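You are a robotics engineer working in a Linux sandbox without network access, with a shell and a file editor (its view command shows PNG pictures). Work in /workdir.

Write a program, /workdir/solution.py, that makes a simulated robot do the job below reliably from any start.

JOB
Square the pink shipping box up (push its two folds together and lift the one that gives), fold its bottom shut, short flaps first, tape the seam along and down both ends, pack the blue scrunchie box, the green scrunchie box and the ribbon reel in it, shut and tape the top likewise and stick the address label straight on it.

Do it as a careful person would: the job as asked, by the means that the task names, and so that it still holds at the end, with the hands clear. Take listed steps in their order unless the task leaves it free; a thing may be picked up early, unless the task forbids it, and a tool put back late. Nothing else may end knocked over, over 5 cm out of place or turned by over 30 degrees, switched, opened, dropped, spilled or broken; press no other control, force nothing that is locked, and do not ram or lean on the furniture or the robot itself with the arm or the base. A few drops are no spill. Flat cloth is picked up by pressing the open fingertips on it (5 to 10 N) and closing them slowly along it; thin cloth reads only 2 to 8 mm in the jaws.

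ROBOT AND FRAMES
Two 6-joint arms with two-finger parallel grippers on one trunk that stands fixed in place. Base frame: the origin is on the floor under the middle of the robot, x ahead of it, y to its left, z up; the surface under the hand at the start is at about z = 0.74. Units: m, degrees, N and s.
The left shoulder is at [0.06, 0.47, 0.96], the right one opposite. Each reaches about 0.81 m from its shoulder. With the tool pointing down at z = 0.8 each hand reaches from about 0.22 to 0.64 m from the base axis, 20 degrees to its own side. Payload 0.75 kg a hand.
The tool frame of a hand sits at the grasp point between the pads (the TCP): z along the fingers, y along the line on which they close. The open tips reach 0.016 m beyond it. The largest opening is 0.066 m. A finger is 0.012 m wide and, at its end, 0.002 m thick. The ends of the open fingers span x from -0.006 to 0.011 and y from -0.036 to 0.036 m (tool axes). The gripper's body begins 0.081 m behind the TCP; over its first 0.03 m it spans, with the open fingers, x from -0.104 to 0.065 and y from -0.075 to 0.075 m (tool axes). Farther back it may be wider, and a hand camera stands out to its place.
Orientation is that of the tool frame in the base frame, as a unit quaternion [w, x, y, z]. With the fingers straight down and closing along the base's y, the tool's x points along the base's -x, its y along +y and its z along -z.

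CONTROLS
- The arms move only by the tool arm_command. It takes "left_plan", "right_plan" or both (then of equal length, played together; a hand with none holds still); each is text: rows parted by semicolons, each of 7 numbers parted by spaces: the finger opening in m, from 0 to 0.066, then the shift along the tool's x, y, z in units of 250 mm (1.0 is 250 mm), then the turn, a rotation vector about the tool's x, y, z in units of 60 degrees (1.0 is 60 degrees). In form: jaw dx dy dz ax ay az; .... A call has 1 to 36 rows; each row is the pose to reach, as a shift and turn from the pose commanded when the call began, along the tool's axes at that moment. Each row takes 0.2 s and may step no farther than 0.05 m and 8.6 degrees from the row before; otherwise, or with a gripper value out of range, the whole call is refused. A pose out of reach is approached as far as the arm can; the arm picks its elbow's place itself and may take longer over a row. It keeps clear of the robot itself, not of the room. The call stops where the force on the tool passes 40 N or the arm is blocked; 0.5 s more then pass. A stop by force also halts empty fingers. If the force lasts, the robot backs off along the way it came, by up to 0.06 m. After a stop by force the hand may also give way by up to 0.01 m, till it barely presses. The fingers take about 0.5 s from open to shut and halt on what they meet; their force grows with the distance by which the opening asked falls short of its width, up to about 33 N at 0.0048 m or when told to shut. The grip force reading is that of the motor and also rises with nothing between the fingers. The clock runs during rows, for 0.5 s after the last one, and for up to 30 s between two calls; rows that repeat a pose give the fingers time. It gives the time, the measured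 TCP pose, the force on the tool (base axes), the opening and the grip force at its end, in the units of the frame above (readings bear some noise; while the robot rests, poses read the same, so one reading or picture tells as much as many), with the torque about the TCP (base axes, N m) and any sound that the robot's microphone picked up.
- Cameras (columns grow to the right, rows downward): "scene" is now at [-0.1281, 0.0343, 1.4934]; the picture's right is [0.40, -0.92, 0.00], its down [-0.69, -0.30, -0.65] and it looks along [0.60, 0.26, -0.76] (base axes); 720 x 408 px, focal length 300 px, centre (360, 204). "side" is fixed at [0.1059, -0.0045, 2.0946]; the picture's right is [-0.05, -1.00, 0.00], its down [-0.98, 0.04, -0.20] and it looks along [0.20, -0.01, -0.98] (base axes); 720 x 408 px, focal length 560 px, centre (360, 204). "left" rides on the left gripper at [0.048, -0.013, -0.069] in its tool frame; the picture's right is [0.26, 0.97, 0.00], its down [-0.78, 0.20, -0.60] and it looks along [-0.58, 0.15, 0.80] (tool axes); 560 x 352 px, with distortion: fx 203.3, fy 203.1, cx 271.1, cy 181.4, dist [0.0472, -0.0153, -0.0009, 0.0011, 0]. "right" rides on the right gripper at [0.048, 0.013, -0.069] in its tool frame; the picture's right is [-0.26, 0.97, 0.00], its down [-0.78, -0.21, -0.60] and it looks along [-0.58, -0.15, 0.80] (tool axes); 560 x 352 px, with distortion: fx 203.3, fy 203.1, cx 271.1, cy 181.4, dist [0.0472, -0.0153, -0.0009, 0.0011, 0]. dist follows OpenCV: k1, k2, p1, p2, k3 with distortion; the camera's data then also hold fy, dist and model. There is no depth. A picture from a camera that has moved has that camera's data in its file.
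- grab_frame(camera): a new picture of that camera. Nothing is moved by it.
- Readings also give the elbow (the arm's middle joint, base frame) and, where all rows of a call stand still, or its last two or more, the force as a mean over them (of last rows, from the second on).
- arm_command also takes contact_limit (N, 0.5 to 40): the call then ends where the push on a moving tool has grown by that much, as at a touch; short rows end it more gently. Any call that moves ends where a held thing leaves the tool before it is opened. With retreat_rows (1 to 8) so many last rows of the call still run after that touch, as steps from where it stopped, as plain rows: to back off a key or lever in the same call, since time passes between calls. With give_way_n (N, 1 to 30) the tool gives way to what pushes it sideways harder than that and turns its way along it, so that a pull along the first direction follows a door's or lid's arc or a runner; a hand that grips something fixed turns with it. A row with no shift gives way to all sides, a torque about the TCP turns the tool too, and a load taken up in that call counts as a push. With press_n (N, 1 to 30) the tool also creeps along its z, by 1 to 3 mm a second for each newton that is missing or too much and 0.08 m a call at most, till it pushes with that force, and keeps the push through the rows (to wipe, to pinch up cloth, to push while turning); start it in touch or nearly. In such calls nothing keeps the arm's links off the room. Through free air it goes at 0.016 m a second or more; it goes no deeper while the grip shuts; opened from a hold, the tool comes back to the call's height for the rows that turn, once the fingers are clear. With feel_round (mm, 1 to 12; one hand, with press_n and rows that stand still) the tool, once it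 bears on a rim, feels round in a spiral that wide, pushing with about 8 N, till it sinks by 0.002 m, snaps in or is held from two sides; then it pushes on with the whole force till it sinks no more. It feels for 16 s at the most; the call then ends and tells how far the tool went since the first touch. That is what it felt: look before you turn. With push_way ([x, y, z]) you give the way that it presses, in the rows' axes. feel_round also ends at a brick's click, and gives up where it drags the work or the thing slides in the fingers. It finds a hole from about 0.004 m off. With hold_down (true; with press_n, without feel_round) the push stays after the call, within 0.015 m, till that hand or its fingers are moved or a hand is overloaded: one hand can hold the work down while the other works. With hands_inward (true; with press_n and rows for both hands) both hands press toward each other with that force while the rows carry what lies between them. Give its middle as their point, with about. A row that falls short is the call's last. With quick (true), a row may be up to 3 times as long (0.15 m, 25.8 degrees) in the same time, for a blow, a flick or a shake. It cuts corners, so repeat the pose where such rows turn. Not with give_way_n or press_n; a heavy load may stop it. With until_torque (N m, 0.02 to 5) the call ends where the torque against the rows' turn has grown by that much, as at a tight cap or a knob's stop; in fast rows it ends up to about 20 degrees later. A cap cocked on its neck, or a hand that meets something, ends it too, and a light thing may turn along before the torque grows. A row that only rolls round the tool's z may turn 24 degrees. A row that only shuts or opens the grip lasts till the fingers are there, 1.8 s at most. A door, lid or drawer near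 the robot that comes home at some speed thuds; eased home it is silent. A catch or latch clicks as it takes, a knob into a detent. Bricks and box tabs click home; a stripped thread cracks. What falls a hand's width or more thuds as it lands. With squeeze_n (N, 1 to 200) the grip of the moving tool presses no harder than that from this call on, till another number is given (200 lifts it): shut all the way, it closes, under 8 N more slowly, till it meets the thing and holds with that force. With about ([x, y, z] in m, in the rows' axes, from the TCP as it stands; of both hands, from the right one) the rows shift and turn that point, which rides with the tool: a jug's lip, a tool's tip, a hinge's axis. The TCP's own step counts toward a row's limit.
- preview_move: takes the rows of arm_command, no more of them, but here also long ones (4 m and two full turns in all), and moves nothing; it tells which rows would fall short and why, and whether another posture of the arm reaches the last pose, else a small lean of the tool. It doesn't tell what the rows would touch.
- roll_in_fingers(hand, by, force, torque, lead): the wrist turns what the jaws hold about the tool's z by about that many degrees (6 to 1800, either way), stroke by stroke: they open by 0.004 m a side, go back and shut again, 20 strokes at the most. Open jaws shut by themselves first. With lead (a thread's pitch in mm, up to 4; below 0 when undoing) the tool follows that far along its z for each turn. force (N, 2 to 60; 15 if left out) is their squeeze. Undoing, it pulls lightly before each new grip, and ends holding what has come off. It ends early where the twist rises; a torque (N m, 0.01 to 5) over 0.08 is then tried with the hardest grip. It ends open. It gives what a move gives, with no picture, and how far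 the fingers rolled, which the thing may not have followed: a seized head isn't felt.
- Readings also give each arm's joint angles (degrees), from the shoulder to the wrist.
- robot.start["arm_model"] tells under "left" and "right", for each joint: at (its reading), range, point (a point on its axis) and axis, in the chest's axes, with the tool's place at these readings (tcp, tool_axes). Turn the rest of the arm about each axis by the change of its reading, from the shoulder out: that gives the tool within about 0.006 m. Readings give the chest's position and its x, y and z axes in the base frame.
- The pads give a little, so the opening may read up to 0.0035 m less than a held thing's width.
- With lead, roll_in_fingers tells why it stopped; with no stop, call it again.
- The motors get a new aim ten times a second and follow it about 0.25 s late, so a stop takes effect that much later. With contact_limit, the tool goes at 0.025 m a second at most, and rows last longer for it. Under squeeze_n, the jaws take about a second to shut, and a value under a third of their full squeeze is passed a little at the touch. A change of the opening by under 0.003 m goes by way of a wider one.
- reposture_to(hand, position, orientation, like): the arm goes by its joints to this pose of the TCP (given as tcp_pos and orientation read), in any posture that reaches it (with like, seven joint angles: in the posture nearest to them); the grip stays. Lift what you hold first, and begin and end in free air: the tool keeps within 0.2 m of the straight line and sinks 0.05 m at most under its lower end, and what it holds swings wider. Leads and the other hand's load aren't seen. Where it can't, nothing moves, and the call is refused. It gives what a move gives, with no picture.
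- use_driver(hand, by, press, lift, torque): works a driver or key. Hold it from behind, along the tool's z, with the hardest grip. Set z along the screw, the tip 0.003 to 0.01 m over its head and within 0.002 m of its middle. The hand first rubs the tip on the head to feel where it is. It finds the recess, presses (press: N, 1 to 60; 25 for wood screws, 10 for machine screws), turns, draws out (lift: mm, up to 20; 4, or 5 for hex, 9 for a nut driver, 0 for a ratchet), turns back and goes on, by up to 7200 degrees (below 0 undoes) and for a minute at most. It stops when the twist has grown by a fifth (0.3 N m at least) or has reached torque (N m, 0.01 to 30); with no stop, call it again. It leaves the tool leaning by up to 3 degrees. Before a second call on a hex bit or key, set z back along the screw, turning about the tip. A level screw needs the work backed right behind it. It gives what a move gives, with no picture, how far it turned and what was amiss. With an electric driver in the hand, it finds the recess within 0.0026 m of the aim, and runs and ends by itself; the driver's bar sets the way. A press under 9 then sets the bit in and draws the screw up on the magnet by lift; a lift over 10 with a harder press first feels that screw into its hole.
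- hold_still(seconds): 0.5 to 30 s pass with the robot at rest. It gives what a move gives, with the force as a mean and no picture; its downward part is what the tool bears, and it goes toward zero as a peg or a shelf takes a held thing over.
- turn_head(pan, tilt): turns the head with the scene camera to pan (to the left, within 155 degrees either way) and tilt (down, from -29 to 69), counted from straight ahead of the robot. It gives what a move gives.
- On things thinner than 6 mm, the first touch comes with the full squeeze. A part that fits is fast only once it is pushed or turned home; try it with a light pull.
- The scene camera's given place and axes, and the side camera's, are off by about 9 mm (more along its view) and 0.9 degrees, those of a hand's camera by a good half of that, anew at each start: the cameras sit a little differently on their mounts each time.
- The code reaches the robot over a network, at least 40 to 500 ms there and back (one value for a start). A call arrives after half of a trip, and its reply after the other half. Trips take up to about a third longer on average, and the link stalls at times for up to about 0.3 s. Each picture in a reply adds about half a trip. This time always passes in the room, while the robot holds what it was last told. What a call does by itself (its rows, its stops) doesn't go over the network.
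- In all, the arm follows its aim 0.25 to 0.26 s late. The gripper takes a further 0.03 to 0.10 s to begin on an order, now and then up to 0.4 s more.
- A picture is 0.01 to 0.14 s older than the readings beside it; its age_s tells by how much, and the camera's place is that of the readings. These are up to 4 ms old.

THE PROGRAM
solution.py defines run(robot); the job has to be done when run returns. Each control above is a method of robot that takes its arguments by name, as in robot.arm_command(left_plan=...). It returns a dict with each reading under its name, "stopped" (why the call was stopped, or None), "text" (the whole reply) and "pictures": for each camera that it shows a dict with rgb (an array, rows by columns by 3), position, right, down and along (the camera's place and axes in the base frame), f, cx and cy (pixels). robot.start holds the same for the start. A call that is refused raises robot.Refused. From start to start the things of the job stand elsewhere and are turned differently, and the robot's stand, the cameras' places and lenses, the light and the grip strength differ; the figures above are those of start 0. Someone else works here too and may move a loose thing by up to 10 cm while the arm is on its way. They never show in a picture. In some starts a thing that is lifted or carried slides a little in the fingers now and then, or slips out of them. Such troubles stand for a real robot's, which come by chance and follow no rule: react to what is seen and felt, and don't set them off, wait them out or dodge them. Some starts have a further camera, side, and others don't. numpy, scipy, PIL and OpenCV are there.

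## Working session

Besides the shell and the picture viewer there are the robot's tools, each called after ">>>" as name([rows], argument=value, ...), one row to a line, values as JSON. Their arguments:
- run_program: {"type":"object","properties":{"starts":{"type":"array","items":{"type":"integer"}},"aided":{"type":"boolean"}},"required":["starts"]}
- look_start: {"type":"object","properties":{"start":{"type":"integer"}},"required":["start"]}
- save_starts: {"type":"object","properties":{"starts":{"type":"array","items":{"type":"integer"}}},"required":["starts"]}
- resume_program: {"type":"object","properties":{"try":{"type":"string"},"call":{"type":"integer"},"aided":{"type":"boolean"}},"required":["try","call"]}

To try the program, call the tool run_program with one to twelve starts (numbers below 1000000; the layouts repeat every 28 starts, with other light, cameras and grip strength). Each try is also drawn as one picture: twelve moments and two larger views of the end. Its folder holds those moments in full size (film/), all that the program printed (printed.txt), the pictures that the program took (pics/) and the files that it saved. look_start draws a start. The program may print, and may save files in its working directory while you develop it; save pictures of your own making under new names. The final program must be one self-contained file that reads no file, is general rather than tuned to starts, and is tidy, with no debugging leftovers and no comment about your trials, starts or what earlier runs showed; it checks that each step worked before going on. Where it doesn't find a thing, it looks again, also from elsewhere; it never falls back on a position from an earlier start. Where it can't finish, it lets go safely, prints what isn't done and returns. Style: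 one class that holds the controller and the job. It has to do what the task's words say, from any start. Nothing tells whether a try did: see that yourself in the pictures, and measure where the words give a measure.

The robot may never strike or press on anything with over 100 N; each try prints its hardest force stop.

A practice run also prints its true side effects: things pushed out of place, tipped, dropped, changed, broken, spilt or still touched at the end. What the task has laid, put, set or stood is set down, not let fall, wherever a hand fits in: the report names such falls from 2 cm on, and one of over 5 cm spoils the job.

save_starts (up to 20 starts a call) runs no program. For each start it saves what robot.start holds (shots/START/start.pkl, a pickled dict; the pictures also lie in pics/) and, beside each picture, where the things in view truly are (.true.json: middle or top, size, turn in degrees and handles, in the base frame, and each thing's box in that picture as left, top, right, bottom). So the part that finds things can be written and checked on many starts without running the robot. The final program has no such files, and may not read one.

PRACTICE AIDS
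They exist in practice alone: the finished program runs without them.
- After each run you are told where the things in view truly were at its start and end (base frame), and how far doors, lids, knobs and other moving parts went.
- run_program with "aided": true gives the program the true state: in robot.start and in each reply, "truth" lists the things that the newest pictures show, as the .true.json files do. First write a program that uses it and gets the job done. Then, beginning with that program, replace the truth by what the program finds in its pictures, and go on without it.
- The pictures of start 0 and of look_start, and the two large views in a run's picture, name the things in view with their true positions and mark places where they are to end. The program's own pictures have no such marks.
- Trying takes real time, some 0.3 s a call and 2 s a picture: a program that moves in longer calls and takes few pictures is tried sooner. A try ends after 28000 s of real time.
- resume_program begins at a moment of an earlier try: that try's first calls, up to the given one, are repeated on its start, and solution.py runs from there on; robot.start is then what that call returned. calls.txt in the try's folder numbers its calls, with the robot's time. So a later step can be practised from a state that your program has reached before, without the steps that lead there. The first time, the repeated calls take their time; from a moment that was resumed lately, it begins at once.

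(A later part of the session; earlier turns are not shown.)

```bash
cd /workdir; cat dev/p4_items.py
```

```text
    # ------------------------------------------------------------------ the things to pack

    def item_grip(self, name, place, side, hold, tilt):
        """Pose of a hand that holds an item across, leans over toward the bearing side and tilts across that."""
        m, (lean, off) = heading(side), hold
        R = turned(tilt * m) @ tool(-cos(lean) * UP - sin(lean) * m, x=m)
        tip = vec(*place[:2], 0.753) if name == "reel" else vec(*place[:2], 0.76 - 0.00025 * abs(tilt)) - off * m
        return tip - R @ TIP, R

    def item_grips(self, hand, name, place, holds, least=0.004):
        """The grips (side, hold, tilt) with which a hand can take an item at a place, each after its merit, best first."""
        found = []
        for side, hold in product(range(0, 360, 20) if name == "reel" else (place[2], place[2] + 180), holds):
            for tilt in (0, -7, 7) if name == "reel" else (0, -7, 7, -15, 15):
                p, R = self.item_grip(name, place, side, hold, tilt)
                room = self.fits(hand, [(p, R), (p + 0.06 * UP, R)], jaw=0.06, ignore=(name, "table"), stretch=0.585)
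                if room > least:
                    cost = 2e-5 * abs(self.posture(hand, p, R)[5]) + 1e-3 * HOLDS.index(hold) + 3e-4 * abs(tilt)
                    cost += 0.01 * sum(np.linalg.norm(p - q) < 0.015 and np.linalg.norm(turn_of(R.T @ S)) < 6 for q, S in self.missed)
                    found.append((min(room, 0.02) - cost, (side, hold, tilt)))
                if room > 0.012 or room == -1 and not tilt and name == "reel":
                    break
        return sorted(found, reverse=True)

    def packing_grips(self, name, place, least=0.004):
        """The grips with which the left hand can take an item when its turn comes to be packed."""
        walls = self.walls
        self.walls = {other: blocks for other, blocks in walls.items() if other not in ("flat box", *ITEMS[:ITEMS.index(name)])}
        if not self.upright:
            self.walls["box"] = [(*PACKING_PLACE, 2 * END + 0.006, SHORT + 0.013, 0.916)]
        grips = self.item_grips("left", name, place, [PACKING], least)
        self.walls = walls
        return grips

    def in_the_way(self, name):
        """Whether an item lies where the box is worked on, or where it cannot be taken for packing."""
        return beside_work(item_rim(name, self.things[name])) < -0.005 or not self.packing_grips(name, self.things[name])

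    def free_spots(self, name, low):
        """Free places for an item, at least low beside the work; those that leave most room for others come first."""
        near, left = self.edges
        spots, yaws = [], [0] if name == "reel" else (0, 90, 45, 135)
        for spot in product(np.arange(near + 0.032, 0.5, 0.011), np.arange(left - 0.036, low, -0.011), yaws):
            rim = item_rim(name, vec(*spot))
            if rim[:, 0].min() > near + 0.004 and rim[:, 1].max() < left - 0.008 and beside_work(rim) > low:
                gap = min(gap_to(wall, rim).min() for other, walls in self.walls.items() if other not in (name, "table") for wall in walls)
                if gap > 0.009:
                    spots.append((rim[:, 0].max() - 0.6 * min(rim[:, 1].min(), low + 0.12) - 0.5 * min(gap, 0.04), *spot))
        return [vec(*spot[1:]) for spot in sorted(spots)]

    def landings(self, name, hand, hold, low):
        """Places where a hand can set an item down and the left one take it again: the worth, the place and the grip."""
        for spot in self.free_spots(name, low if hand == "left" else -0.11):
            ends = self.item_grips(hand, name, spot, [hold])
            later = ends and (self.packing_grips(name, spot) if hand == "left" else self.item_grips("left", name, spot, HOLDS[:3]))
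            if later:
                yield min(ends[0][0], later[0][0], 0.006) - 1e-4 * abs(later[0][1][2]), spot, ends[0][1]

    def plan_removal(self, name, low):
        """A hand, a grip, and a free place with the grip there, which leaves room for the other items.
        The right hand only brings an item to where the left one can take it."""
        was = self.things[name]
        others = [other for other in ITEMS if other != name and other in self.things]
        waiting = [other for other in others if self.in_the_way(other)]
        del self.walls[name]
        wanted = [[item_rim(other, spot) for _, spot, _ in islice(self.landings(other, "left", PACKING, low), 24)] for other in waiting]
        options = []
        for least, hand in product((0.002, -0.005), HANDS):
            for merit, grip in self.item_grips(hand, name, was, HOLDS, least)[:3]:
                for worth, spot, end_grip in self.landings(name, hand, grip[1], low):
                    self.put_on_map(name, spot)
                    if not any(self.in_the_way(other) for other in others if other not in waiting):
                        choice = [sum(gap_to(self.walls[name][0], rim).min() > 0.011 for rim in rims) for rims in wanted if rims]
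                        crowding = sum(0.02 / (1 + count)**2 for count in choice) if hand == "left" else 0
                        options.append((min(merit, 0.006) + worth - crowding, -len(options), (hand, grip, spot, end_grip)))
                    del self.walls[name]
                    if options and options[-1][0] > min(merit, 0.006) + 0.005:
                        break
                if options and max(options)[0] > 0.011:
                    break
            if options or hand == "left" and least > 0 and self.item_grips(hand, name, was, HOLDS, least):
                break
        self.put_on_map(name, was)
        return max(options)[2] if options else None

    def take_item(self, hand, name, grip):
        """Takes an item and lifts it a little."""
        seen = self.things[name]
        p, R = self.item_grip(name, seen, *grip)
        self.jaw[hand] = OPEN
        over, upright = self.item_grip(name, seen, grip[0], (0, 0), 0)
        self.inspect(hand, name, [(p + 0.06 * UP, R), (p + 0.02 * UP - 0.07 * R[:, 2], R), (p + 0.12 * UP, R),
                                  (over + 0.1 * UP + 0.04 * heading(grip[0]), upright)])
        if np.linalg.norm(self.things[name][:2] - seen[:2]) > 0.015:
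            raise Failed(f"the {name} has been moved")
        side = grip[0] + (0 if name == "reel" else wrap(self.things[name][2] - grip[0], 180))
        p, R = self.item_grip(name, self.things[name], side, *grip[1:])
        self.move(hand, p + 0.03 * UP, R, speed=0.08)
        self.learn(hand)
        down = self.go(**{hand: [(p + 0.009 * UP,), (None,), (None, None, 0.059), (p,)]}, speed=0.04)
        if not down or self.short(hand)[2] > 0.008 or not self.clasp(hand, 0.028, 0.058):
            self.missed.append((p, R))
            self.go(**{hand: [(None, None, OPEN)] * 2 + [(p + 0.06 * UP,)]})
            raise Failed(f"the fingers missed the {name}")
        level = self.item_grip(name, self.things[name], side, grip[1], 0)
        body = brick(*footprint(name, self.things[name])[0][:5], 0.034)
        self.carried[hand] = 0.04, TIP, (body - level[0]) @ level[1]
        del self.things[name], self.walls[name]
        self.carry(hand, name, 0.02, [(p + 0.05 * UP,)], speed=0.08)

    def set_down(self, hand, name, spot, grip):
        p, R = self.item_grip(name, spot, *grip)
        p = p + 0.0006 * abs(grip[2]) * UP
        self.bring(**{hand: (p + 0.05 * UP, R)})
        self.carry(hand, name, 0.02, [(p + 0.012 * UP,), (p + 0.0005 * UP,)], speed=0.05)
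        self.grip(hand, 0.061)
        self.carried[hand] = None
        self.shift(hand, 0.06 * UP, speed=0.1)
        self.put_on_map(name, spot)

    @contextmanager
    def holding(self, hand, name, grip):
        """Takes an item, and puts it back where the work with it fails."""
        was = self.things[name]
        try:
            self.take_item(hand, name, grip)
            yield
        except Failed:
            if self.carried[hand] and self.width(hand) > 0.02:
                self.set_down(hand, name, was, grip)
            raise

    def remove(self, name, hand, grip, spot, end_grip):
        if hand == "right":
            self.park("left")
        with self.holding(hand, name, grip):
            self.set_down(hand, name, spot, end_grip)
        if hand == "right":
            self.park(hand)

    def clear_table(self):
        """Moves the things to pack out of the way, to where the left hand can take them later; if need be, also others."""
        moved = set()
        for _ in range(7):
            names = sorted(set(ITEMS) - moved, key=lambda name: (name == "reel", -self.things[name][1]))
            waiting = [name for name in names if self.in_the_way(name)]
            tries = [*product(waiting, [0]), *product([name for name in names if name not in waiting], [0]), *product(waiting, [-0.02])]
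            plans = ((name, self.plan_removal(name, low)) for name, low in tries if waiting)
            name, plan = next(((name, plan) for name, plan in plans if plan), (None, None))
            if not plan:
                return
            self.remove(name, *plan)
            if plan[0] == "left":
                moved.add(name)
```

```bash
cd /workdir; ls; ls dev; wc -l dev/p*.py; cat dev/p6*.py
```

```text
dev
final.py
last.sh
lib_view.py
mk.sh
pics
runs
shots
show.sh
solution.py
start0
tmp
all.sh
base.py
calfit.py
calfit2.py
calfit3.py
clean1.py
dbg.py
dry.py
e1.py
e10.py
e11.py
e12.py
e13.py
e14.py
e15.py
e16.py
e17.py
e18.py
e19.py
e2.py
e20.py
e21.py
e22.py
e23.py
e24.py
e25.py
e26.py
e27.py
e28.py
e29.py
e3.py
e30.py
e31.py
e32.py
e33.py
e34.py
e35.py
e36.py
e4.py
e40.py
e41.py
e42.py
e43.py
e44.py
e45.py
e46.py
e47.py
e48.py
e49.py
e5.py
e50.py
e51.py
e52.py
e53.py
e54.py
e55.py
e56.py
e57.py
e6.py
e7.py
e8.py
e9.py
ed.py
ed1.py
ed2.py
ed3.py
ed4.py
ed5.py
f1.py
f2.py
f3.py
f4.py
f5.py
f6.py
f7.py
f8.py
fl.py
geo.py
handview.py
lab.py
layouts.py
mont.py
old_ctl.py
old_dbg.py
old_job.py
old_job2.py
p0_head.py
p1_see.py
p2_ctl.py
p3_look.py
p4_items.py
p5_open.py
p6_box.py
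p7_tape.py
p8_pack.py
p9_job.py
t1.py
t2.py
t3.py
t4.py
tc.py
tp.py
v0.py
v1.py
v10.py
v11.py
v12.py
v13.py
v14.py
v15.py
v2.py
v20.py
v21.py
v22.py
v23.py
v24.py
v25.py
v3.py
v4.py
v5.py
v6.py
v7.py
v8.py
v9.py
w1.py
w10.py
w11.py
w12.py
w13.py
w14.py
w15.py
w16.py
w17.py
w18.py
w19.py
w2.py
w20.py
w21.py
w22.py
w3.py
w4.py
w5.py
w6.py
w7.py
w8.py
w9.py
x1.py
x2.py
   192 dev/p0_head.py
   421 dev/p1_see.py
   315 dev/p2_ctl.py
   163 dev/p3_look.py
   154 dev/p4_items.py
   181 dev/p5_open.py
   166 dev/p6_box.py
   293 dev/p7_tape.py
   177 dev/p8_pack.py
    31 dev/p9_job.py
  2093 total

    # ------------------------------------------------------------------ squaring, folding and turning the box

    def short_flap_grips(self, place, over=0.0):
        """Poses of both hands on the upright short flaps of the box as it stands upside down."""
        c, e, t = vec(*place[:2], 0.962 + over), heading(place[2]), heading(place[2] + place[3])
        lean = np.interp(place[3], (27, 100), (20, 0))
        return (c - LONG / 2 * e, tool(sin(lean) * t - cos(lean) * UP, x=-t)), (c + LONG / 2 * e, tool(-UP, x=-t))

    def square(self, attempt):
        """Takes the box by its short flaps and bends its walls so far past square that they spring back to it."""
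        if attempt:
            self.see_standing(doubt=2)
        self.jaw.update(left=0.03, right=0.03)
        self.bring(*self.short_flap_grips(self.box, 0.065))
        self.see_standing("scene", *HANDS)
        was = self.box
        self.both([self.short_flap_grips(was, over) for over in (0.05, 0)], speed=0.08)
        self.both([[(None, None, 0.0)] * 2] * 3)
        self.note("gripped %.1f %.1f" % (1e3 * self.width("left"), 1e3 * self.width("right")))
        if not all(0.001 < self.width(hand) < 0.008 for hand in HANDS):
            raise Failed("the fingers missed the short flaps")
        places = [vec(*(was[:3] + min(1, 1.5 * part) * (SQUARE_PLACE - was[:3])), was[3] + part * (148 - was[3])) for part in np.linspace(0, 1, 7)]
        bent = self.both([self.short_flap_grips(place) for place in places[1:]], turn=30)
        if bent:
            self.wait(2.5 + 8 * attempt)
            self.note("bent")
            self.set_box((*SQUARE_PLACE, 90))
            self.both([self.short_flap_grips((*SQUARE_PLACE, angle)) for angle in (120, 93)], turn=30)
        self.both([[(None, None, 0.03)] * 2] * 3 + [[(self.aim(hand)[0] + 0.06 * UP,) for hand in HANDS]])
        self.see_standing("scene", *HANDS, doubt=2)
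        if abs(self.box[3] - 90) > 5:
            raise Failed("the box is not square")

    def fold_short_flaps(self, seconds):
        """Bends both short flaps far into the box and holds them there, so that they stay down."""
        def poses(angle, radius, gap=0.0, push=0.0):
            c, e, n = self.frame()
            pair = []
            for inward in (e, -e):
                lean = np.interp(angle, (90, 150), (25, 8))
                R = tool(sin(lean) * inward - cos(lean) * UP, x=-n)
                along, out = cos(angle) * UP + sin(angle) * inward, sin(angle) * UP - cos(angle) * inward
                tip = c - CARD * UP - 0.104 * inward + radius * along + (0.005 + gap) * out
                pair.append((tip - R @ TIP, R, 0.0, -push * out))
            return pair

        self.jaw.update(left=0.0, right=0.0)
        self.bring(*poses(0, 0.115, 0.02))
        self.both([poses(0, 0.095, 0.018), poses(0, 0.045, 0.014), poses(0, 0.045)])
        angles = np.linspace(18, 134 if self.upright else 143, 8)
        folded = self.both([poses(angle, np.interp(angle, (90, 143), (0.045, 0.04)), 0, 4) for angle in angles], speed=0.1)
        self.note("bent")
        if folded:
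            self.wait(seconds)
            self.both([poses(110, 0.045), poses(85, 0.045), poses(70, 0.045, 0.02)], speed=0.1)
        self.flaps[1::2] = 80
        e = self.frame()[1]
        self.go(**{hand: (self.aim(hand)[0] + 0.06 * UP + 0.05 * MIRROR[hand] * e, None, None, FREE) for hand in HANDS})
        self.note("short flaps")
        if not folded:
            raise Failed("the short flaps do not fold")

    def long_flap_grip(self, side, angle, back=0.0):
        """Pose of the left hand on the end of the far (side 1) or near (-1) long flap, folded in by angle."""
        c, e, n = self.frame()
        out = cos(angle) * UP - side * sin(angle) * n
        R = tool(cos(20) * e - sin(20) * out, x=-out)
        return c + side * SHORT / 2 * n - 0.085 * e + 0.048 * out - back * R[:, 2] - 0.002 * UP, R

    def take_long_flap(self, side):
        angle = self.flaps[1 + side]
        self.go(left=[(*self.long_flap_grip(side, angle, 0.05), 0.046 if angle else 0.03), self.long_flap_grip(side, angle)], speed=0.08)
        if not self.clasp("left", 0.001, 0.008):
            raise Failed("the fingers missed a long flap")

    def turn_long_flap(self, side):
        """Folds the held flap most of the way; if it jams, takes it back."""
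        for angles in (np.maximum((15, 30), self.flaps[1 + side]), (45, 60, 73)):
            if not self.go(left=[self.long_flap_grip(side, angle) for angle in angles], turn=25) or np.linalg.norm(self.short("left")) > 0.02:
                self.note("jam")
                self.go(left=[self.long_flap_grip(side, self.flaps[1 + side])], turn=25)
                raise Failed("a long flap jams")
            self.note("long %d w%.1f" % (angles[-1], 1e3 * self.width("left")))
        self.flaps[1 + side] = 38

    def shut(self, attempt):
        """Folds the short flaps, then the long ones, and leaves the left hand holding them down."""
        if attempt:
            self.see_standing(doubt=2)
        self.fold_short_flaps(24 if self.upright or attempt else 16)
        self.save("g%d" % self.upright)
        p, R = self.long_flap_grip(1, self.flaps[2], 0.07)
        self.park("right")
        self.jaw.update(left=0.03, right=OPEN)
        self.bring(left=(p + 0.03 * UP, R), raised=True)
        self.see_standing()
        self.take_long_flap(1)
        self.set_box((*TAPING_PLACE, self.box[3]))
        self.carry("left", "box", 0.001, [self.long_flap_grip(1, self.flaps[2])], speed=0.06, turn=15)
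        c, e, n = self.frame()
        level = tool(-UP, x=n)
        self.bring(right=(c + 0.05 * n + 0.14 * UP, level))
        self.see_standing("scene", "right")
        c, e, n = self.frame()
        spot = c - 0.035 * n - level @ TIP
        self.go(right=[(spot + 0.11 * UP,), (spot + 0.04 * UP,)], speed=0.1)
        self.learn("right")
        self.go(right=[(spot - self.short("right") * (1, 1, 0) - 0.009 * UP,)], speed=0.05)
        self.note("pressed")
        self.turn_long_flap(1)
        beyond = spot + 0.04 * e + 0.065 * n
        self.go(right=[(spot + 0.045 * UP,), (beyond + 0.045 * UP,), (beyond + 0.02 * UP,)], speed=0.1)
        clear = self.aim("left")[0] - 0.047 * e
        self.go(left=[(None, None, 0.012)] * 2 + [(clear,)], speed=0.1)
        self.go(left=[(clear - 0.008 * e + 0.04 * UP,), (*self.long_flap_grip(-1, self.flaps[0], 0.07), 0.03)], right=[(beyond - 0.001 * UP,)])
        self.take_long_flap(-1)
        self.turn_long_flap(-1)
        self.wait(4)
        self.go(left=[self.long_flap_grip(-1, 57), self.long_flap_grip(-1, 40), (None, None, 0.016), (None, None, 0.016),
                      self.long_flap_grip(-1, 40, 0.06)], turn=30)
        hold, slant = self.seam_hold()
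        self.go(left=[(hold - 0.07 * e - 0.025 * n + 0.075 * UP, slant, OPEN), (hold - 0.025 * n + 0.07 * UP,)])
        self.go(left=[(hold - 0.014 * n + 0.04 * UP,), (hold + 0.012 * UP,), (hold,), (hold, None, None, -10 * UP)], speed=0.06)
        self.go(right=[(beyond + 0.04 * UP,), (beyond + 0.08 * UP + 0.05 * e - 0.03 * n, tool(-UP, x=n + 0.6 * e))])
        self.note("held")
        if abs(self.short("left")[2]) > 0.012:
            raise Failed("the long flaps do not lie shut")
        self.flaps[:] = 90
        self.set_box(self.box)

    def seam_hold(self):
        """Pose of the open left hand with a fingertip on each shut long flap."""
        c, e, _ = self.frame()
        R = tool(cos(20) * e - sin(20) * UP, x=-UP)
        return c - 0.06 * e + 0.007 * UP - R @ TIP, R

    def turn_over(self, attempt):
        """Takes the box between both hands by its ends and stands it on its taped bottom."""
        def poses(middle, yaw, roll, gap=-0.002, push=11):
            e, down = heading(yaw), sin(roll) * heading(yaw + 90) - cos(roll) * UP
            pitch = (28 if roll < 90 else 40) * cos(roll)
            axes = [tool(cos(pitch) * inward + sin(pitch) * down, x=down) for inward in (e, -e)]
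            return [(middle - (END + 0.0055 * abs(sin(pitch)) + gap) * inward - R @ TIP, R, OPEN, push * inward) for inward, R in zip((e, -e), axes)]

        def carry(way, **options):
            if not self.both(way, **options) or self.span() < LONG - 0.006:
                raise Failed("the box did not stay between the hands")
            self.note("carried %.0f" % (1e3 * self.span()))

        self.see_standing()
        self.jaw.update(dict.fromkeys(HANDS, OPEN))
        self.bring(*poses(self.frame()[0] - 0.02 * UP, self.box[2], 0, 0.05, 0), raised=True)
        self.see_standing()
        start, yaw = self.frame()[0] - 0.062 * UP, self.box[2]
        self.both([poses(start, yaw, 0, gap, 0) for gap in (0.03, 0.012)], speed=0.08)
        self.learn(*HANDS)
        carry([poses(start, yaw, 0, 0, 0), poses(start, yaw, 0), poses(start + 0.02 * UP, yaw, 0)], speed=0.04)
        high, end = vec(0.36, -0.12, 0.92), vec(*PACKING_PLACE[:2], TABLE + 0.065)
        carry([poses(high, -80, roll) for roll in range(0, 181, 10)] + [poses(end + 0.025 * UP, PACKING_PLACE[2], 180)], speed=0.08, turn=30)
        carry([poses(end - 0.003 * UP, PACKING_PLACE[2], 180)], speed=0.03)
        self.both([poses(end + over * UP, PACKING_PLACE[2], 180, gap, 0) for over, gap in ((0, 0.003), (0, 0.02), (0.08, 0.06))], speed=0.06)
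        self.upright, self.flaps[:] = True, 0
        self.set_box((*PACKING_PLACE, self.box[3]))
        self.park(*HANDS)
        self.see_standing(doubt=1.5)
```

```bash
cd /workdir; cat dev/p2*.py; cat final.py; cat dev/all.sh
```

```text
class Packer:
    def __init__(self, robot):
        self.robot = robot
        self.last = robot.start
        self.offset = {h: np.zeros(6) for h in HANDS}  # true joint angles less the readings
        self.trim = {h: np.zeros((2, 6)) for h in HANDS}  # learnt lag of each joint, going down and up
        self.way = {h: np.zeros(6) for h in HANDS}  # which way each joint last went, -1 to 1
        self.carried = {h: None for h in HANDS}
        self.jaw = {h: OPEN for h in HANDS}
        self.force = {h: FREE for h in HANDS}  # the push that the tool is to exert
        self.contact = {h: TIP for h in HANDS}  # where it does so, in the tool frame
        self.joints = {h: self.read_joints(h) for h in HANDS}  # true angles aimed at
        self.sent = {h: self.read_pose(h) for h in HANDS}  # the pose that the robot was told
        self.unsure = set(HANDS)  # hands whose told pose is not exactly known
        self.heard = []
        self.error = {"left": np.zeros(12), "right": np.zeros(12), "scene": np.zeros(6)}  # see View.correct
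        self.grey = {}
        self.things = {}  # name: x, y and yaw
        self.walls = {"table": [(0.5, 0, 0, 2, 2, TABLE)], "platform": [(-0.11, 0, 0, 0.6, 2, 0.838)]}  # see gap_to
        self.missed = []  # poses in which the fingers failed to take an item
        self.edges = None  # the table's near x and left y
        self.leaflet = 0.53  # nothing tall stands nearer than this
        self.box = None  # the opened box's middle (x, y), its yaw and the angle between its walls
        self.upright = False
        self.flaps = np.zeros(4)  # see standing_carton
        self.gun_axes = self.gun_home = None  # the held gun's axes in the tool frame, and where it first lay
        self.pinch = None  # how the left hand holds the label, see label_grip

    # ------------------------------------------------------------------ arm control

    def read_joints(self, hand):
        """The joint angles as read; the tool's pose gives them with less noise."""
        q = np.delete(np.array(self.last[hand + "_joint angles"], float), 2)
        steady = inverse(hand, *self.read_pose(hand), q)
        return steady if steady is not None and np.abs(steady - q).max() < 0.6 else q

    def read_pose(self, hand):
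        w, x, y, z = self.last[hand + "_orientation"]
        return vec(*self.last[hand + "_tcp_pos"]), Rotation.from_quat([x, y, z, w]).as_matrix()

    def here(self, hand):
        """Where the tool truly is."""
        q = self.read_joints(hand)
        p, R = forward(hand, q + self.offset[hand])
        return p + self.read_pose(hand)[0] - forward(hand, q)[0], R

    def aim(self, hand):
        return forward(hand, self.joints[hand])

    def short(self, hand):
        """How far the tool lies off its aim: what it touches pushes it this way."""
        return self.here(hand)[0] - self.aim(hand)[0]

    def tip(self, hand):
        p, R = self.here(hand)
        return p + R @ TIP

    def span(self):
        return np.linalg.norm(self.tip("left") - self.tip("right"))

    def width(self, hand):
        return self.last[hand + "_gripper_width"]

    def command_for(self, hand, q, way, force):
        """The pose to ask for so that the soft joints come to the true angles q, and push with that force."""
        loads = joint_loads(hand, q, self.carried[hand])
        down, up = self.trim[hand]
        lag = SAG * loads - way * (DRAG + DRAG_PER_LOAD * np.abs(loads)) + (up + down + way * (up - down)) / 2
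        asked = q - self.offset[hand] - lag + GIVE * joint_efforts(hand, q, force, self.contact[hand])
        asked[2] = max(asked[2], 14.0)
        return forward(hand, asked)

    def reach(self, hand, p, R, like=None):
        q = inverse(hand, p, R, like)
        if q is None or not within_limits(q - self.offset[hand]):
            raise Unreachable(f"the {hand} hand cannot reach {np.round(p, 3)}")
        return q

    def rows(self, tracks):
        """The poses to ask for along these tracks, in steps as short as the robot wants them."""
        count = max(len(track) for track in tracks.values())
        state = {h: (self.sent[h], self.joints[h], self.way[h]) for h in tracks}
        rows = []
        for k in range(count):
            goal, parts = {}, 1
            for hand, track in tracks.items():
                q, jaw, force = track[min(k, len(track) - 1)]
                pose, before, way = state[hand][:3]
                way = np.clip(way + 6 * (q - before) / DRAG, -1, 1)
                goal[hand] = (self.command_for(hand, q, way, force), q, way, jaw, force)
                parts = max(parts, np.linalg.norm(goal[hand][0][0] - pose[0]) / 0.048,
                            np.linalg.norm(turn_of(pose[1].T @ goal[hand][0][1])) / 8.4)
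            parts = int(np.ceil(parts))
            for i in range(1, parts + 1):
                rows.append({h: (blend(state[h][0], goal[h][0], i / parts), *goal[h][1:]) for h in tracks})
            state = goal
        return rows

    def play(self, tracks, **options):
        """Runs tracks (hand: list of true joint angles, opening and push) together. False if the robot stopped."""
        rows = self.rows(tracks)
        calls = int(np.ceil(len(rows) / 36))
        for k in range(calls):
            resting = {hand: self.read_pose(hand) for hand in HANDS if hand not in tracks}
            if not self.send(rows[k * len(rows) // calls:(k + 1) * len(rows) // calls], options):
                for hand, pose in resting.items() if self.last["stopped"] else ():
                    self.resume(hand, pose)
                return False
        return True

    def resume(self, hand, pose):
        """A stop tells the resting hand, too, to stay in the pose that it has; this gives it back its aim and push."""
        self.sent[hand] = pose
        self.unsure.add(hand)
        self.send(self.rows({hand: [(self.joints[hand], self.jaw[hand], self.force[hand])] * 2}), {})

    def send(self, rows, options):
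        plans = {}
        for hand in rows[0]:
            p0, R0 = self.sent[hand]
            numbers = [(jaw, *(R0.T @ (p - p0) / 0.25), *(turn_of(R0.T @ R) / 60))
                       for (p, R), _, _, jaw, _ in (row[hand] for row in rows)]
            plans[hand + "_plan"] = "; ".join(" ".join(f"{x:.5f}" for x in row) for row in numbers)
        try:
            self.last = self.robot.arm_command(**plans, **options)
        except self.robot.Refused as refusal:
            raise Failed(f"the robot refuses a move ({refusal})") from refusal
        for hand in rows[0]:
            self.sent[hand], self.joints[hand], self.way[hand], self.jaw[hand], self.force[hand] = rows[-1][hand]
        self.heard += re.findall(r"\w+", " ".join(re.findall(r"heard:(.*)", self.last["text"])))
        astray = [h for h in rows[0] if np.linalg.norm(self.short(h)) > 0.008 and f"{h} hand out of reach" in self.last["text"]]
        for hand in rows[0] if self.last["stopped"] else astray:
            self.joints[hand] = self.read_joints(hand) + self.offset[hand]
            self.way[hand], self.force[hand] = np.zeros(6), FREE
            self.sent[hand] = self.read_pose(hand)
            self.unsure.add(hand)
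        return not self.last["stopped"] and not astray

    def lines(self, ways, speed, turn):
        """Tracks for straight lines through (position, axes, opening, push); None or left out means unchanged."""
        now = {h: (*self.aim(h), self.jaw[h], self.force[h]) for h in ways}
        q = {h: self.joints[h] for h in ways}
        tracks = {h: [] for h in ways}
        for k in range(max(len(way) for way in ways.values())):
            goal, steps = {}, 1
            for hand, way in ways.items():
                given = (*(way[k] if k < len(way) else ()), None, None, None, None)
                goal[hand] = tuple(old if new is None else new for old, new in zip(now[hand], given))
                steps = max(steps, np.linalg.norm(goal[hand][0] - now[hand][0]) / (0.2 * speed),
                            np.linalg.norm(goal[hand][3] - now[hand][3]) / 4,
                            np.linalg.norm(turn_of(now[hand][1].T @ goal[hand][1])) / (0.2 * turn))
            steps = int(np.ceil(steps - 1e-6))
            for hand in ways:
                for i in range(1, steps + 1):
                    q[hand] = self.reach(hand, *blend(now[hand], goal[hand], i / steps), q[hand])
                    tracks[hand].append((q[hand], goal[hand][2], now[hand][3] + i / steps * (goal[hand][3] - now[hand][3])))
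            now = goal
        return tracks

    def go(self, left=None, right=None, speed=0.15, turn=36, **options):
        ways = {h: w if isinstance(w, list) else [w] for h, w in zip(HANDS, (left, right)) if w}
        return self.play(self.lines(ways, speed, turn), **options)

    def both(self, pairs, **options):
        return self.go(left=[pair[0] for pair in pairs], right=[pair[1] for pair in pairs], **options)

    def move(self, hand, p=None, R=None, jaw=None, **options):
        return self.go(**{hand: (p, R, jaw)}, **options)

    def shift(self, hand, by, **options):
        return self.go(**{hand: (self.aim(hand)[0] + by, None, None, FREE)}, **options)

    def grip(self, hand, jaw, **options):
        return self.play({hand: [(self.joints[hand], jaw, self.force[hand])] * 2}, **options)

    def clasp(self, hand, thinnest, thickest):
        """Shuts the fingers; true if they hold something of the right width."""
        self.grip(hand, 0)
        if not thinnest < self.width(hand) < thickest:
            self.grip(hand, 0)
        return thinnest < self.width(hand) < thickest

    def carry(self, hand, name, thinnest, way, **options):
        if not self.go(**{hand: way}, **options) or self.width(hand) < thinnest:
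            raise Failed(f"the {name} did not stay in the {hand} hand, or it met something")

    def learn(self, *hands):
        """After a move through free air: takes what each joint still lags into its trim."""
        for hand in hands:
            error = np.clip(self.read_joints(hand) + self.offset[hand] - self.joints[hand], -0.6, 0.6)
            self.trim[hand][0] += 0.6 * error * (self.way[hand] < -0.9)
            self.trim[hand][1] += 0.6 * error * (self.way[hand] > 0.9)

    def wait(self, seconds):
        self.last = self.robot.hold_still(seconds=seconds)

    def jump(self, hand, q):
        """Lets the robot go to these joint angles by itself, which also makes the told pose known."""
        way = np.clip(6 * (q - self.joints[hand]) / DRAG, -1, 1)
        pose = self.command_for(hand, q, way, FREE)
        x, y, z, w = Rotation.from_matrix(pose[1]).as_quat()
        try:
            self.last = self.robot.reposture_to(hand=hand, position=pose[0].tolist(),
                                                orientation=[float(v) for v in (w, x, y, z)],
                                                like=np.insert(q - self.offset[hand], 2, 0).tolist())
        except self.robot.Refused:
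            return False
        self.sent[hand], self.joints[hand], self.way[hand], self.force[hand] = pose, q, way, FREE
        self.unsure.discard(hand)
        return True

    def ease_off(self, hand):
        """After a stop: raises the arm a little, to a pose that is known."""
        self.jump(hand, self.read_joints(hand) + self.offset[hand] - vec(0, 1, 0, 0, 0, 0))

    # ------------------------------------------------------------------ ways through the room

    def room(self, hand, p, R, jaw=None, ignore=(), arms=()):
        """How far the hand in this pose keeps from everything, and from the arms named."""
        points = p + hand_points(hand, self.jaw[hand] if jaw is None else jaw) @ R.T
        if self.carried[hand]:
            points = np.vstack([points, p + self.carried[hand][2] @ R.T])
        x, y, z = points.T
        gaps = [gap_to(wall, points) for name, walls in self.walls.items() if name not in ignore for wall in walls]
        for arm in arms:
            tcp, axes, elbow, wrist, _ = links(arm, self.joints[arm])
            gaps.append(cdist(points, tcp + hand_points(arm, self.jaw[arm]) @ axes.T).min(1) - 0.012)
            gaps.append(cdist(points, np.linspace(wrist, elbow, 9)).min(1) - 0.045)
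        return float(np.min([*gaps, np.max([0.8 * (self.leaflet - x) + 0.5 * (z - TABLE), y - 0.06, z - 1.01], axis=0)]))

    def fits(self, hand, poses, raised=False, jaw=None, ignore=(), stretch=0.58):
        """The least room along these poses; below 0 also where the arm cannot follow them with ease."""
        try:
            q, least = self.posture(hand, *poses[0][:2], raised), 1.0
            for p, R, *_ in poses:
                before, q = q, self.reach(hand, p, R, q)
                far = np.linalg.norm(p - 0.2 * R[:, 2] - SHOULDER[hand])
                if far > stretch or np.abs(q - before).max() > 100 or not within_limits(q, 7) or abs(q[4]) < 6:
                    return -1.0
                least = min(least, self.room(hand, p, R, jaw, ignore))
            return least
        except Unreachable:
            return -1.0

    def posture(self, hand, p, R, raised=False):
        """Joint angles for a pose, with the wrist bent down or raised."""
        return self.reach(hand, p, R, RAISED if raised else -RAISED)

    def sweep(self, hand, *postures):
        """The track through these joint angles with all joints turning evenly."""
        track, start = [], self.joints[hand]
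        for q in postures:
            steps = int(np.ceil((np.abs(q - start) / (4.5, 4.5, 4.5, 7, 7, 8)).max() - 0.01))
            track += [(start + (q - start) * (i + 1) / steps, self.jaw[hand], FREE) for i in range(steps)]
            start = q
        return track or [(start, self.jaw[hand], FREE)]

    def route(self, hand, goal, resting):
        """A track to the joint angles goal that keeps clear of everything, rising on the way as far as needed."""
        ends = [(*forward(hand, q), q) for q in (self.joints[hand], goal)]
        rooms = [self.room(hand, p, R, arms=resting) for p, R, _ in ends]
        options = []
        for rise, inward, roll_first in product(np.arange(0, 0.29, 0.04), (0, 0.5), (0, 0.5, -0.5)):
            level = min(p[2] for p, _, _ in ends) + rise
            over = [inverse(hand, p + max(level - p[2], 0) * (UP + inward * unit((SHOULDER[hand] - p) * (1, 1, 0))), R, q)
                    for p, R, q in ends]
            if any(q is None or not within_limits(q - self.offset[hand]) for q in over):
                continue
            middle = over[0] + (over[1] - over[0]) * (0.5 + roll_first * vec(0, 0, 0, 1, -1, 0))
            track = self.sweep(hand, over[0], middle, over[1], goal)
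            spare = 1.0
            for q, *_ in track:
                p, R = forward(hand, q)
                needed = min(0.025, *(room + 0.3 * np.linalg.norm(p - end[0]) for room, end in zip(rooms, ends)))
                spare = min(spare, self.room(hand, p, R, arms=resting) - needed)
            if spare > -0.003:
                return track
            options.append((spare, len(options), track))
        return max(options)[2] if options else self.sweep(hand, goal)

    def travel(self, **goals):
        """Takes hands through free air to these joint angles."""
        for _ in range(3):
            for hand in self.unsure & set(goals):
                self.ease_off(hand)
            self.play({hand: self.route(hand, q, set(HANDS) - set(goals)) for hand, q in goals.items()})
            off = {hand: np.abs(self.read_joints(hand) + self.offset[hand] - q) for hand, q in goals.items()}
            for hand in goals:
                if np.linalg.norm(self.short(hand)) < 0.01 and hand not in self.unsure and off[hand].max() > 25:
                    self.jump(hand, goals[hand])
            if all(np.linalg.norm(self.here(hand)[0] - forward(hand, q)[0]) < 0.012 for hand, q in goals.items()):
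                return self.learn(*goals)
            self.unsure.update(goals)
        raise Failed("an arm does not get where it is sent")

    def bring(self, left=None, right=None, raised=False):
        """Takes hands through free air to these poses."""
        self.travel(**{hand: self.posture(hand, *pose[:2], raised) for hand, pose in zip(HANDS, (left, right)) if pose})

    def park(self, *hands):
        """Takes hands out of the scene camera's view of the table."""
        self.travel(**{h: self.posture(h, vec(0.27, -0.39 * MIRROR[h] - 0.02, 1.08), tool(-UP, x=vec(-1, 0, 0))) for h in hands})

    def withdraw(self, *hands):
        """Lets go, backs hands away from whatever they touch, and parks them."""
        for hand in hands:
            if 0.0008 < self.width(hand) and self.jaw[hand] == 0:
                self.grip(hand, min(self.width(hand) + 0.016, OPEN))
            self.carried[hand] = None
            p, R = self.aim(hand)
            for away in (0.04 * UP - 0.05 * R[:, 2], -0.05 * R[:, 2]):
                if self.room(hand, p, R) < 0.03 and inverse(hand, p + away, R) is not None:
                    self.shift(hand, away, speed=0.08)
                    break
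        self.park(*hands)
"""Builds the clean solution.py from the parts in dev/."""
import re,ast,builtins
parts=['p0_head','p1_see','p2_ctl','p3_look','p4_items','p5_open','p6_box','p7_tape','p8_pack','p9_job']
out=''
for k,p in enumerate(parts):
    s=open('/workdir/dev/%s.py'%p).read().strip('\n')
    out+=('' if k==0 else '\n\n\n' if k<3 else '\n\n')+s
out+='\n\n\ndef run(robot):\n    Packer(robot).work()\n'
out=re.sub(r'(?m)^ +(self\.(note|save|err|gun_note|roll_note|items_note|label_note)|log)\(.*\n','',out)
open('/workdir/solution.py','w').write(out)
t=ast.parse(out)
loads={n.id for n in ast.walk(t) if isinstance(n,ast.Name) and isinstance(n.ctx,ast.Load)}
attrs={n.attr for n in ast.walk(t) if isinstance(n,ast.Attribute) and isinstance(n.ctx,ast.Load)}
stored={n.attr for n in ast.walk(t) if isinstance(n,ast.Attribute) and isinstance(n.ctx,ast.Store)}
defs={n.name for n in ast.walk(t) if isinstance(n,(ast.FunctionDef,ast.ClassDef))}
stores={n.id for n in ast.walk(t) if isinstance(n,ast.Name) and isinstance(n.ctx,ast.Store)}
args={a.arg for n in ast.walk(t) if isinstance(n,ast.arguments) for a in n.args+n.kwonlyargs+[x for x in(n.vararg,n.kwarg) if x]}
imps={(a.asname or a.name) for n in ast.walk(t) if isinstance(n,(ast.Import,ast.ImportFrom)) for a in n.names}
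exc={n.name for n in ast.walk(t) if isinstance(n,ast.ExceptHandler)}
print('unused',(defs|imps|stores|stored)-loads-attrs)
print('undefined',loads-defs-stores-args-imps-exc-set(dir(builtins)))
print('self.?',{n.attr for n in ast.walk(t) if isinstance(n,ast.Attribute) and isinstance(n.value,ast.Name) and n.value.id=='self'}-defs-stored)
for f in ast.walk(t):
    if isinstance(f,ast.FunctionDef):
        l={n.id for n in ast.walk(f) if isinstance(n,ast.Name) and isinstance(n.ctx,ast.Load)}
        s={n.id for n in ast.walk(f) if isinstance(n,ast.Name) and isinstance(n.ctx,ast.Store)}|{a.arg for a in f.args.args}
        if s-l-{'_','self'}: print(' unused in',f.name,s-l-{'_','self'})
print(len(out.split('\n')),'lines, longest',max(map(len,out.split('\n'))))
#!/bin/bash
# all.sh N...: dry runs
for i in "$@"; do echo "-- $i: $(W=0.002 python3 dry.py $i 2>&1 | grep -a 'Unreach\|Error\|Failed\|dry ok\|CANNOT' | grep -av raise | cut -c1-110| tr '\n' '|')"; grep -a "TIGHT\|FAILED" ../tmp/dry/log.txt | grep -av "grip'\|_gun\|label" | awk '$4<-4 || $1=="FAILED"' | cut -c1-150 ; done
```

```bash
cd /workdir; ls runs | tail -14; sed -n 228,244p runs/097_start280/calls.txt | cut -c1-260; grep -an "out of reach" runs/097_start*/calls.txt runs/095_start*/calls.txt | cut -c1-220 | head -20; grep -an "missed a long" -B8 runs/097_start280/log.txt | cut -c1-240
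```

```text
096_start287
096_start293
097_start198
097_start280
097_start310
097_start317
097_start319
097_start320
097_start323
097_start324
097_start325
097_start326
097_start327
097_start328
228 570.5 s arm_command
229 570.6 s grab_frame
230 570.8 s grab_frame
231 573.4 s arm_command
232 575.0 s arm_command
233 577.0 s arm_command
234 579.5 s arm_command
235 581.9 s arm_command
236 583.8 s arm_command
237 587.0 s arm_command
238 588.9 s arm_command
239 590.1 s arm_command
240 591.3 s arm_command
241 591.4 s grab_frame
242 593.1 s arm_command
243 594.9 s arm_command
244 595.8 s reposture_to
77-== g1 call 220 
78-   #223 box [0.326 -0.073] [-91.0 89.1] ag [93] BOX [0.398 -0.079 0.790] yaw -92.0 tilt 90 Bb=90 Fb=90 Lb=89.7 Rb=89.7 Bt=-1.3 Ft=-0.2 Lt=76.4 Rt=76.3 Lw=88.7
79-   #230 box [0.342 -0.195] [-66.2 89.2] ag [80 55] BOX [0.407 -0.169 0.790] yaw -67.0 tilt 90 Bb=90 Fb=90 Lb=89.7 Rb=89.7 Bt=-1.3 Ft=0.2 Lt=76.4 Rt=76.3 Lw=88.8
80-   #232 pressed t575 short [-1 -2 -1] [-0 2 1] BOX [0.408 -0.169 0.790] yaw -66.0 tilt 90 Bb=90 Fb=90 Lb=89.7 Rb=89.7 Bt=-1.3 Ft=0.2 Lt=95.2 Rt=90.6 Lw=88.8
81-   #233 long 30 w2.6 t577 short [5 2 5] [-1 3 1] BOX [0.407 -0.165 0.794] yaw -64.0 tilt 92 Bb=89.9 Fb=90 Lb=89.7 Rb=89.7 Bt=-1.3 Ft=25 Lt=96.9 Rt=92.5 Lw=88.7
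82-   #234 long 73 w2.6 t580 short [5 2 7] [-2 4 -0] BOX [0.405 -0.165 0.792] yaw -64.0 tilt 90 Bb=89.9 Fb=90 Lb=89.7 Rb=89.7 Bt=-1.3 Ft=66 Lt=96.8 Rt=93.1 Lw=88.7
83-#236 t584 l [0.341 -0.104 0.861] e [0.0 -0.0 -0.0] [0.0 0.0 0.0] F [-0 -0 3] w11.6 q [72 49 92 37 -51 -92]
84-   #236 >> left hand out of reach, approached as far as the arm can: row 1 (row 1: the arm can't take that pose from this posture; short by 0.0 m and 4.0 degrees)
85:FAILED #240 t591 the fingers missed a long flap take_long_flap:1498 < shut:1540
```

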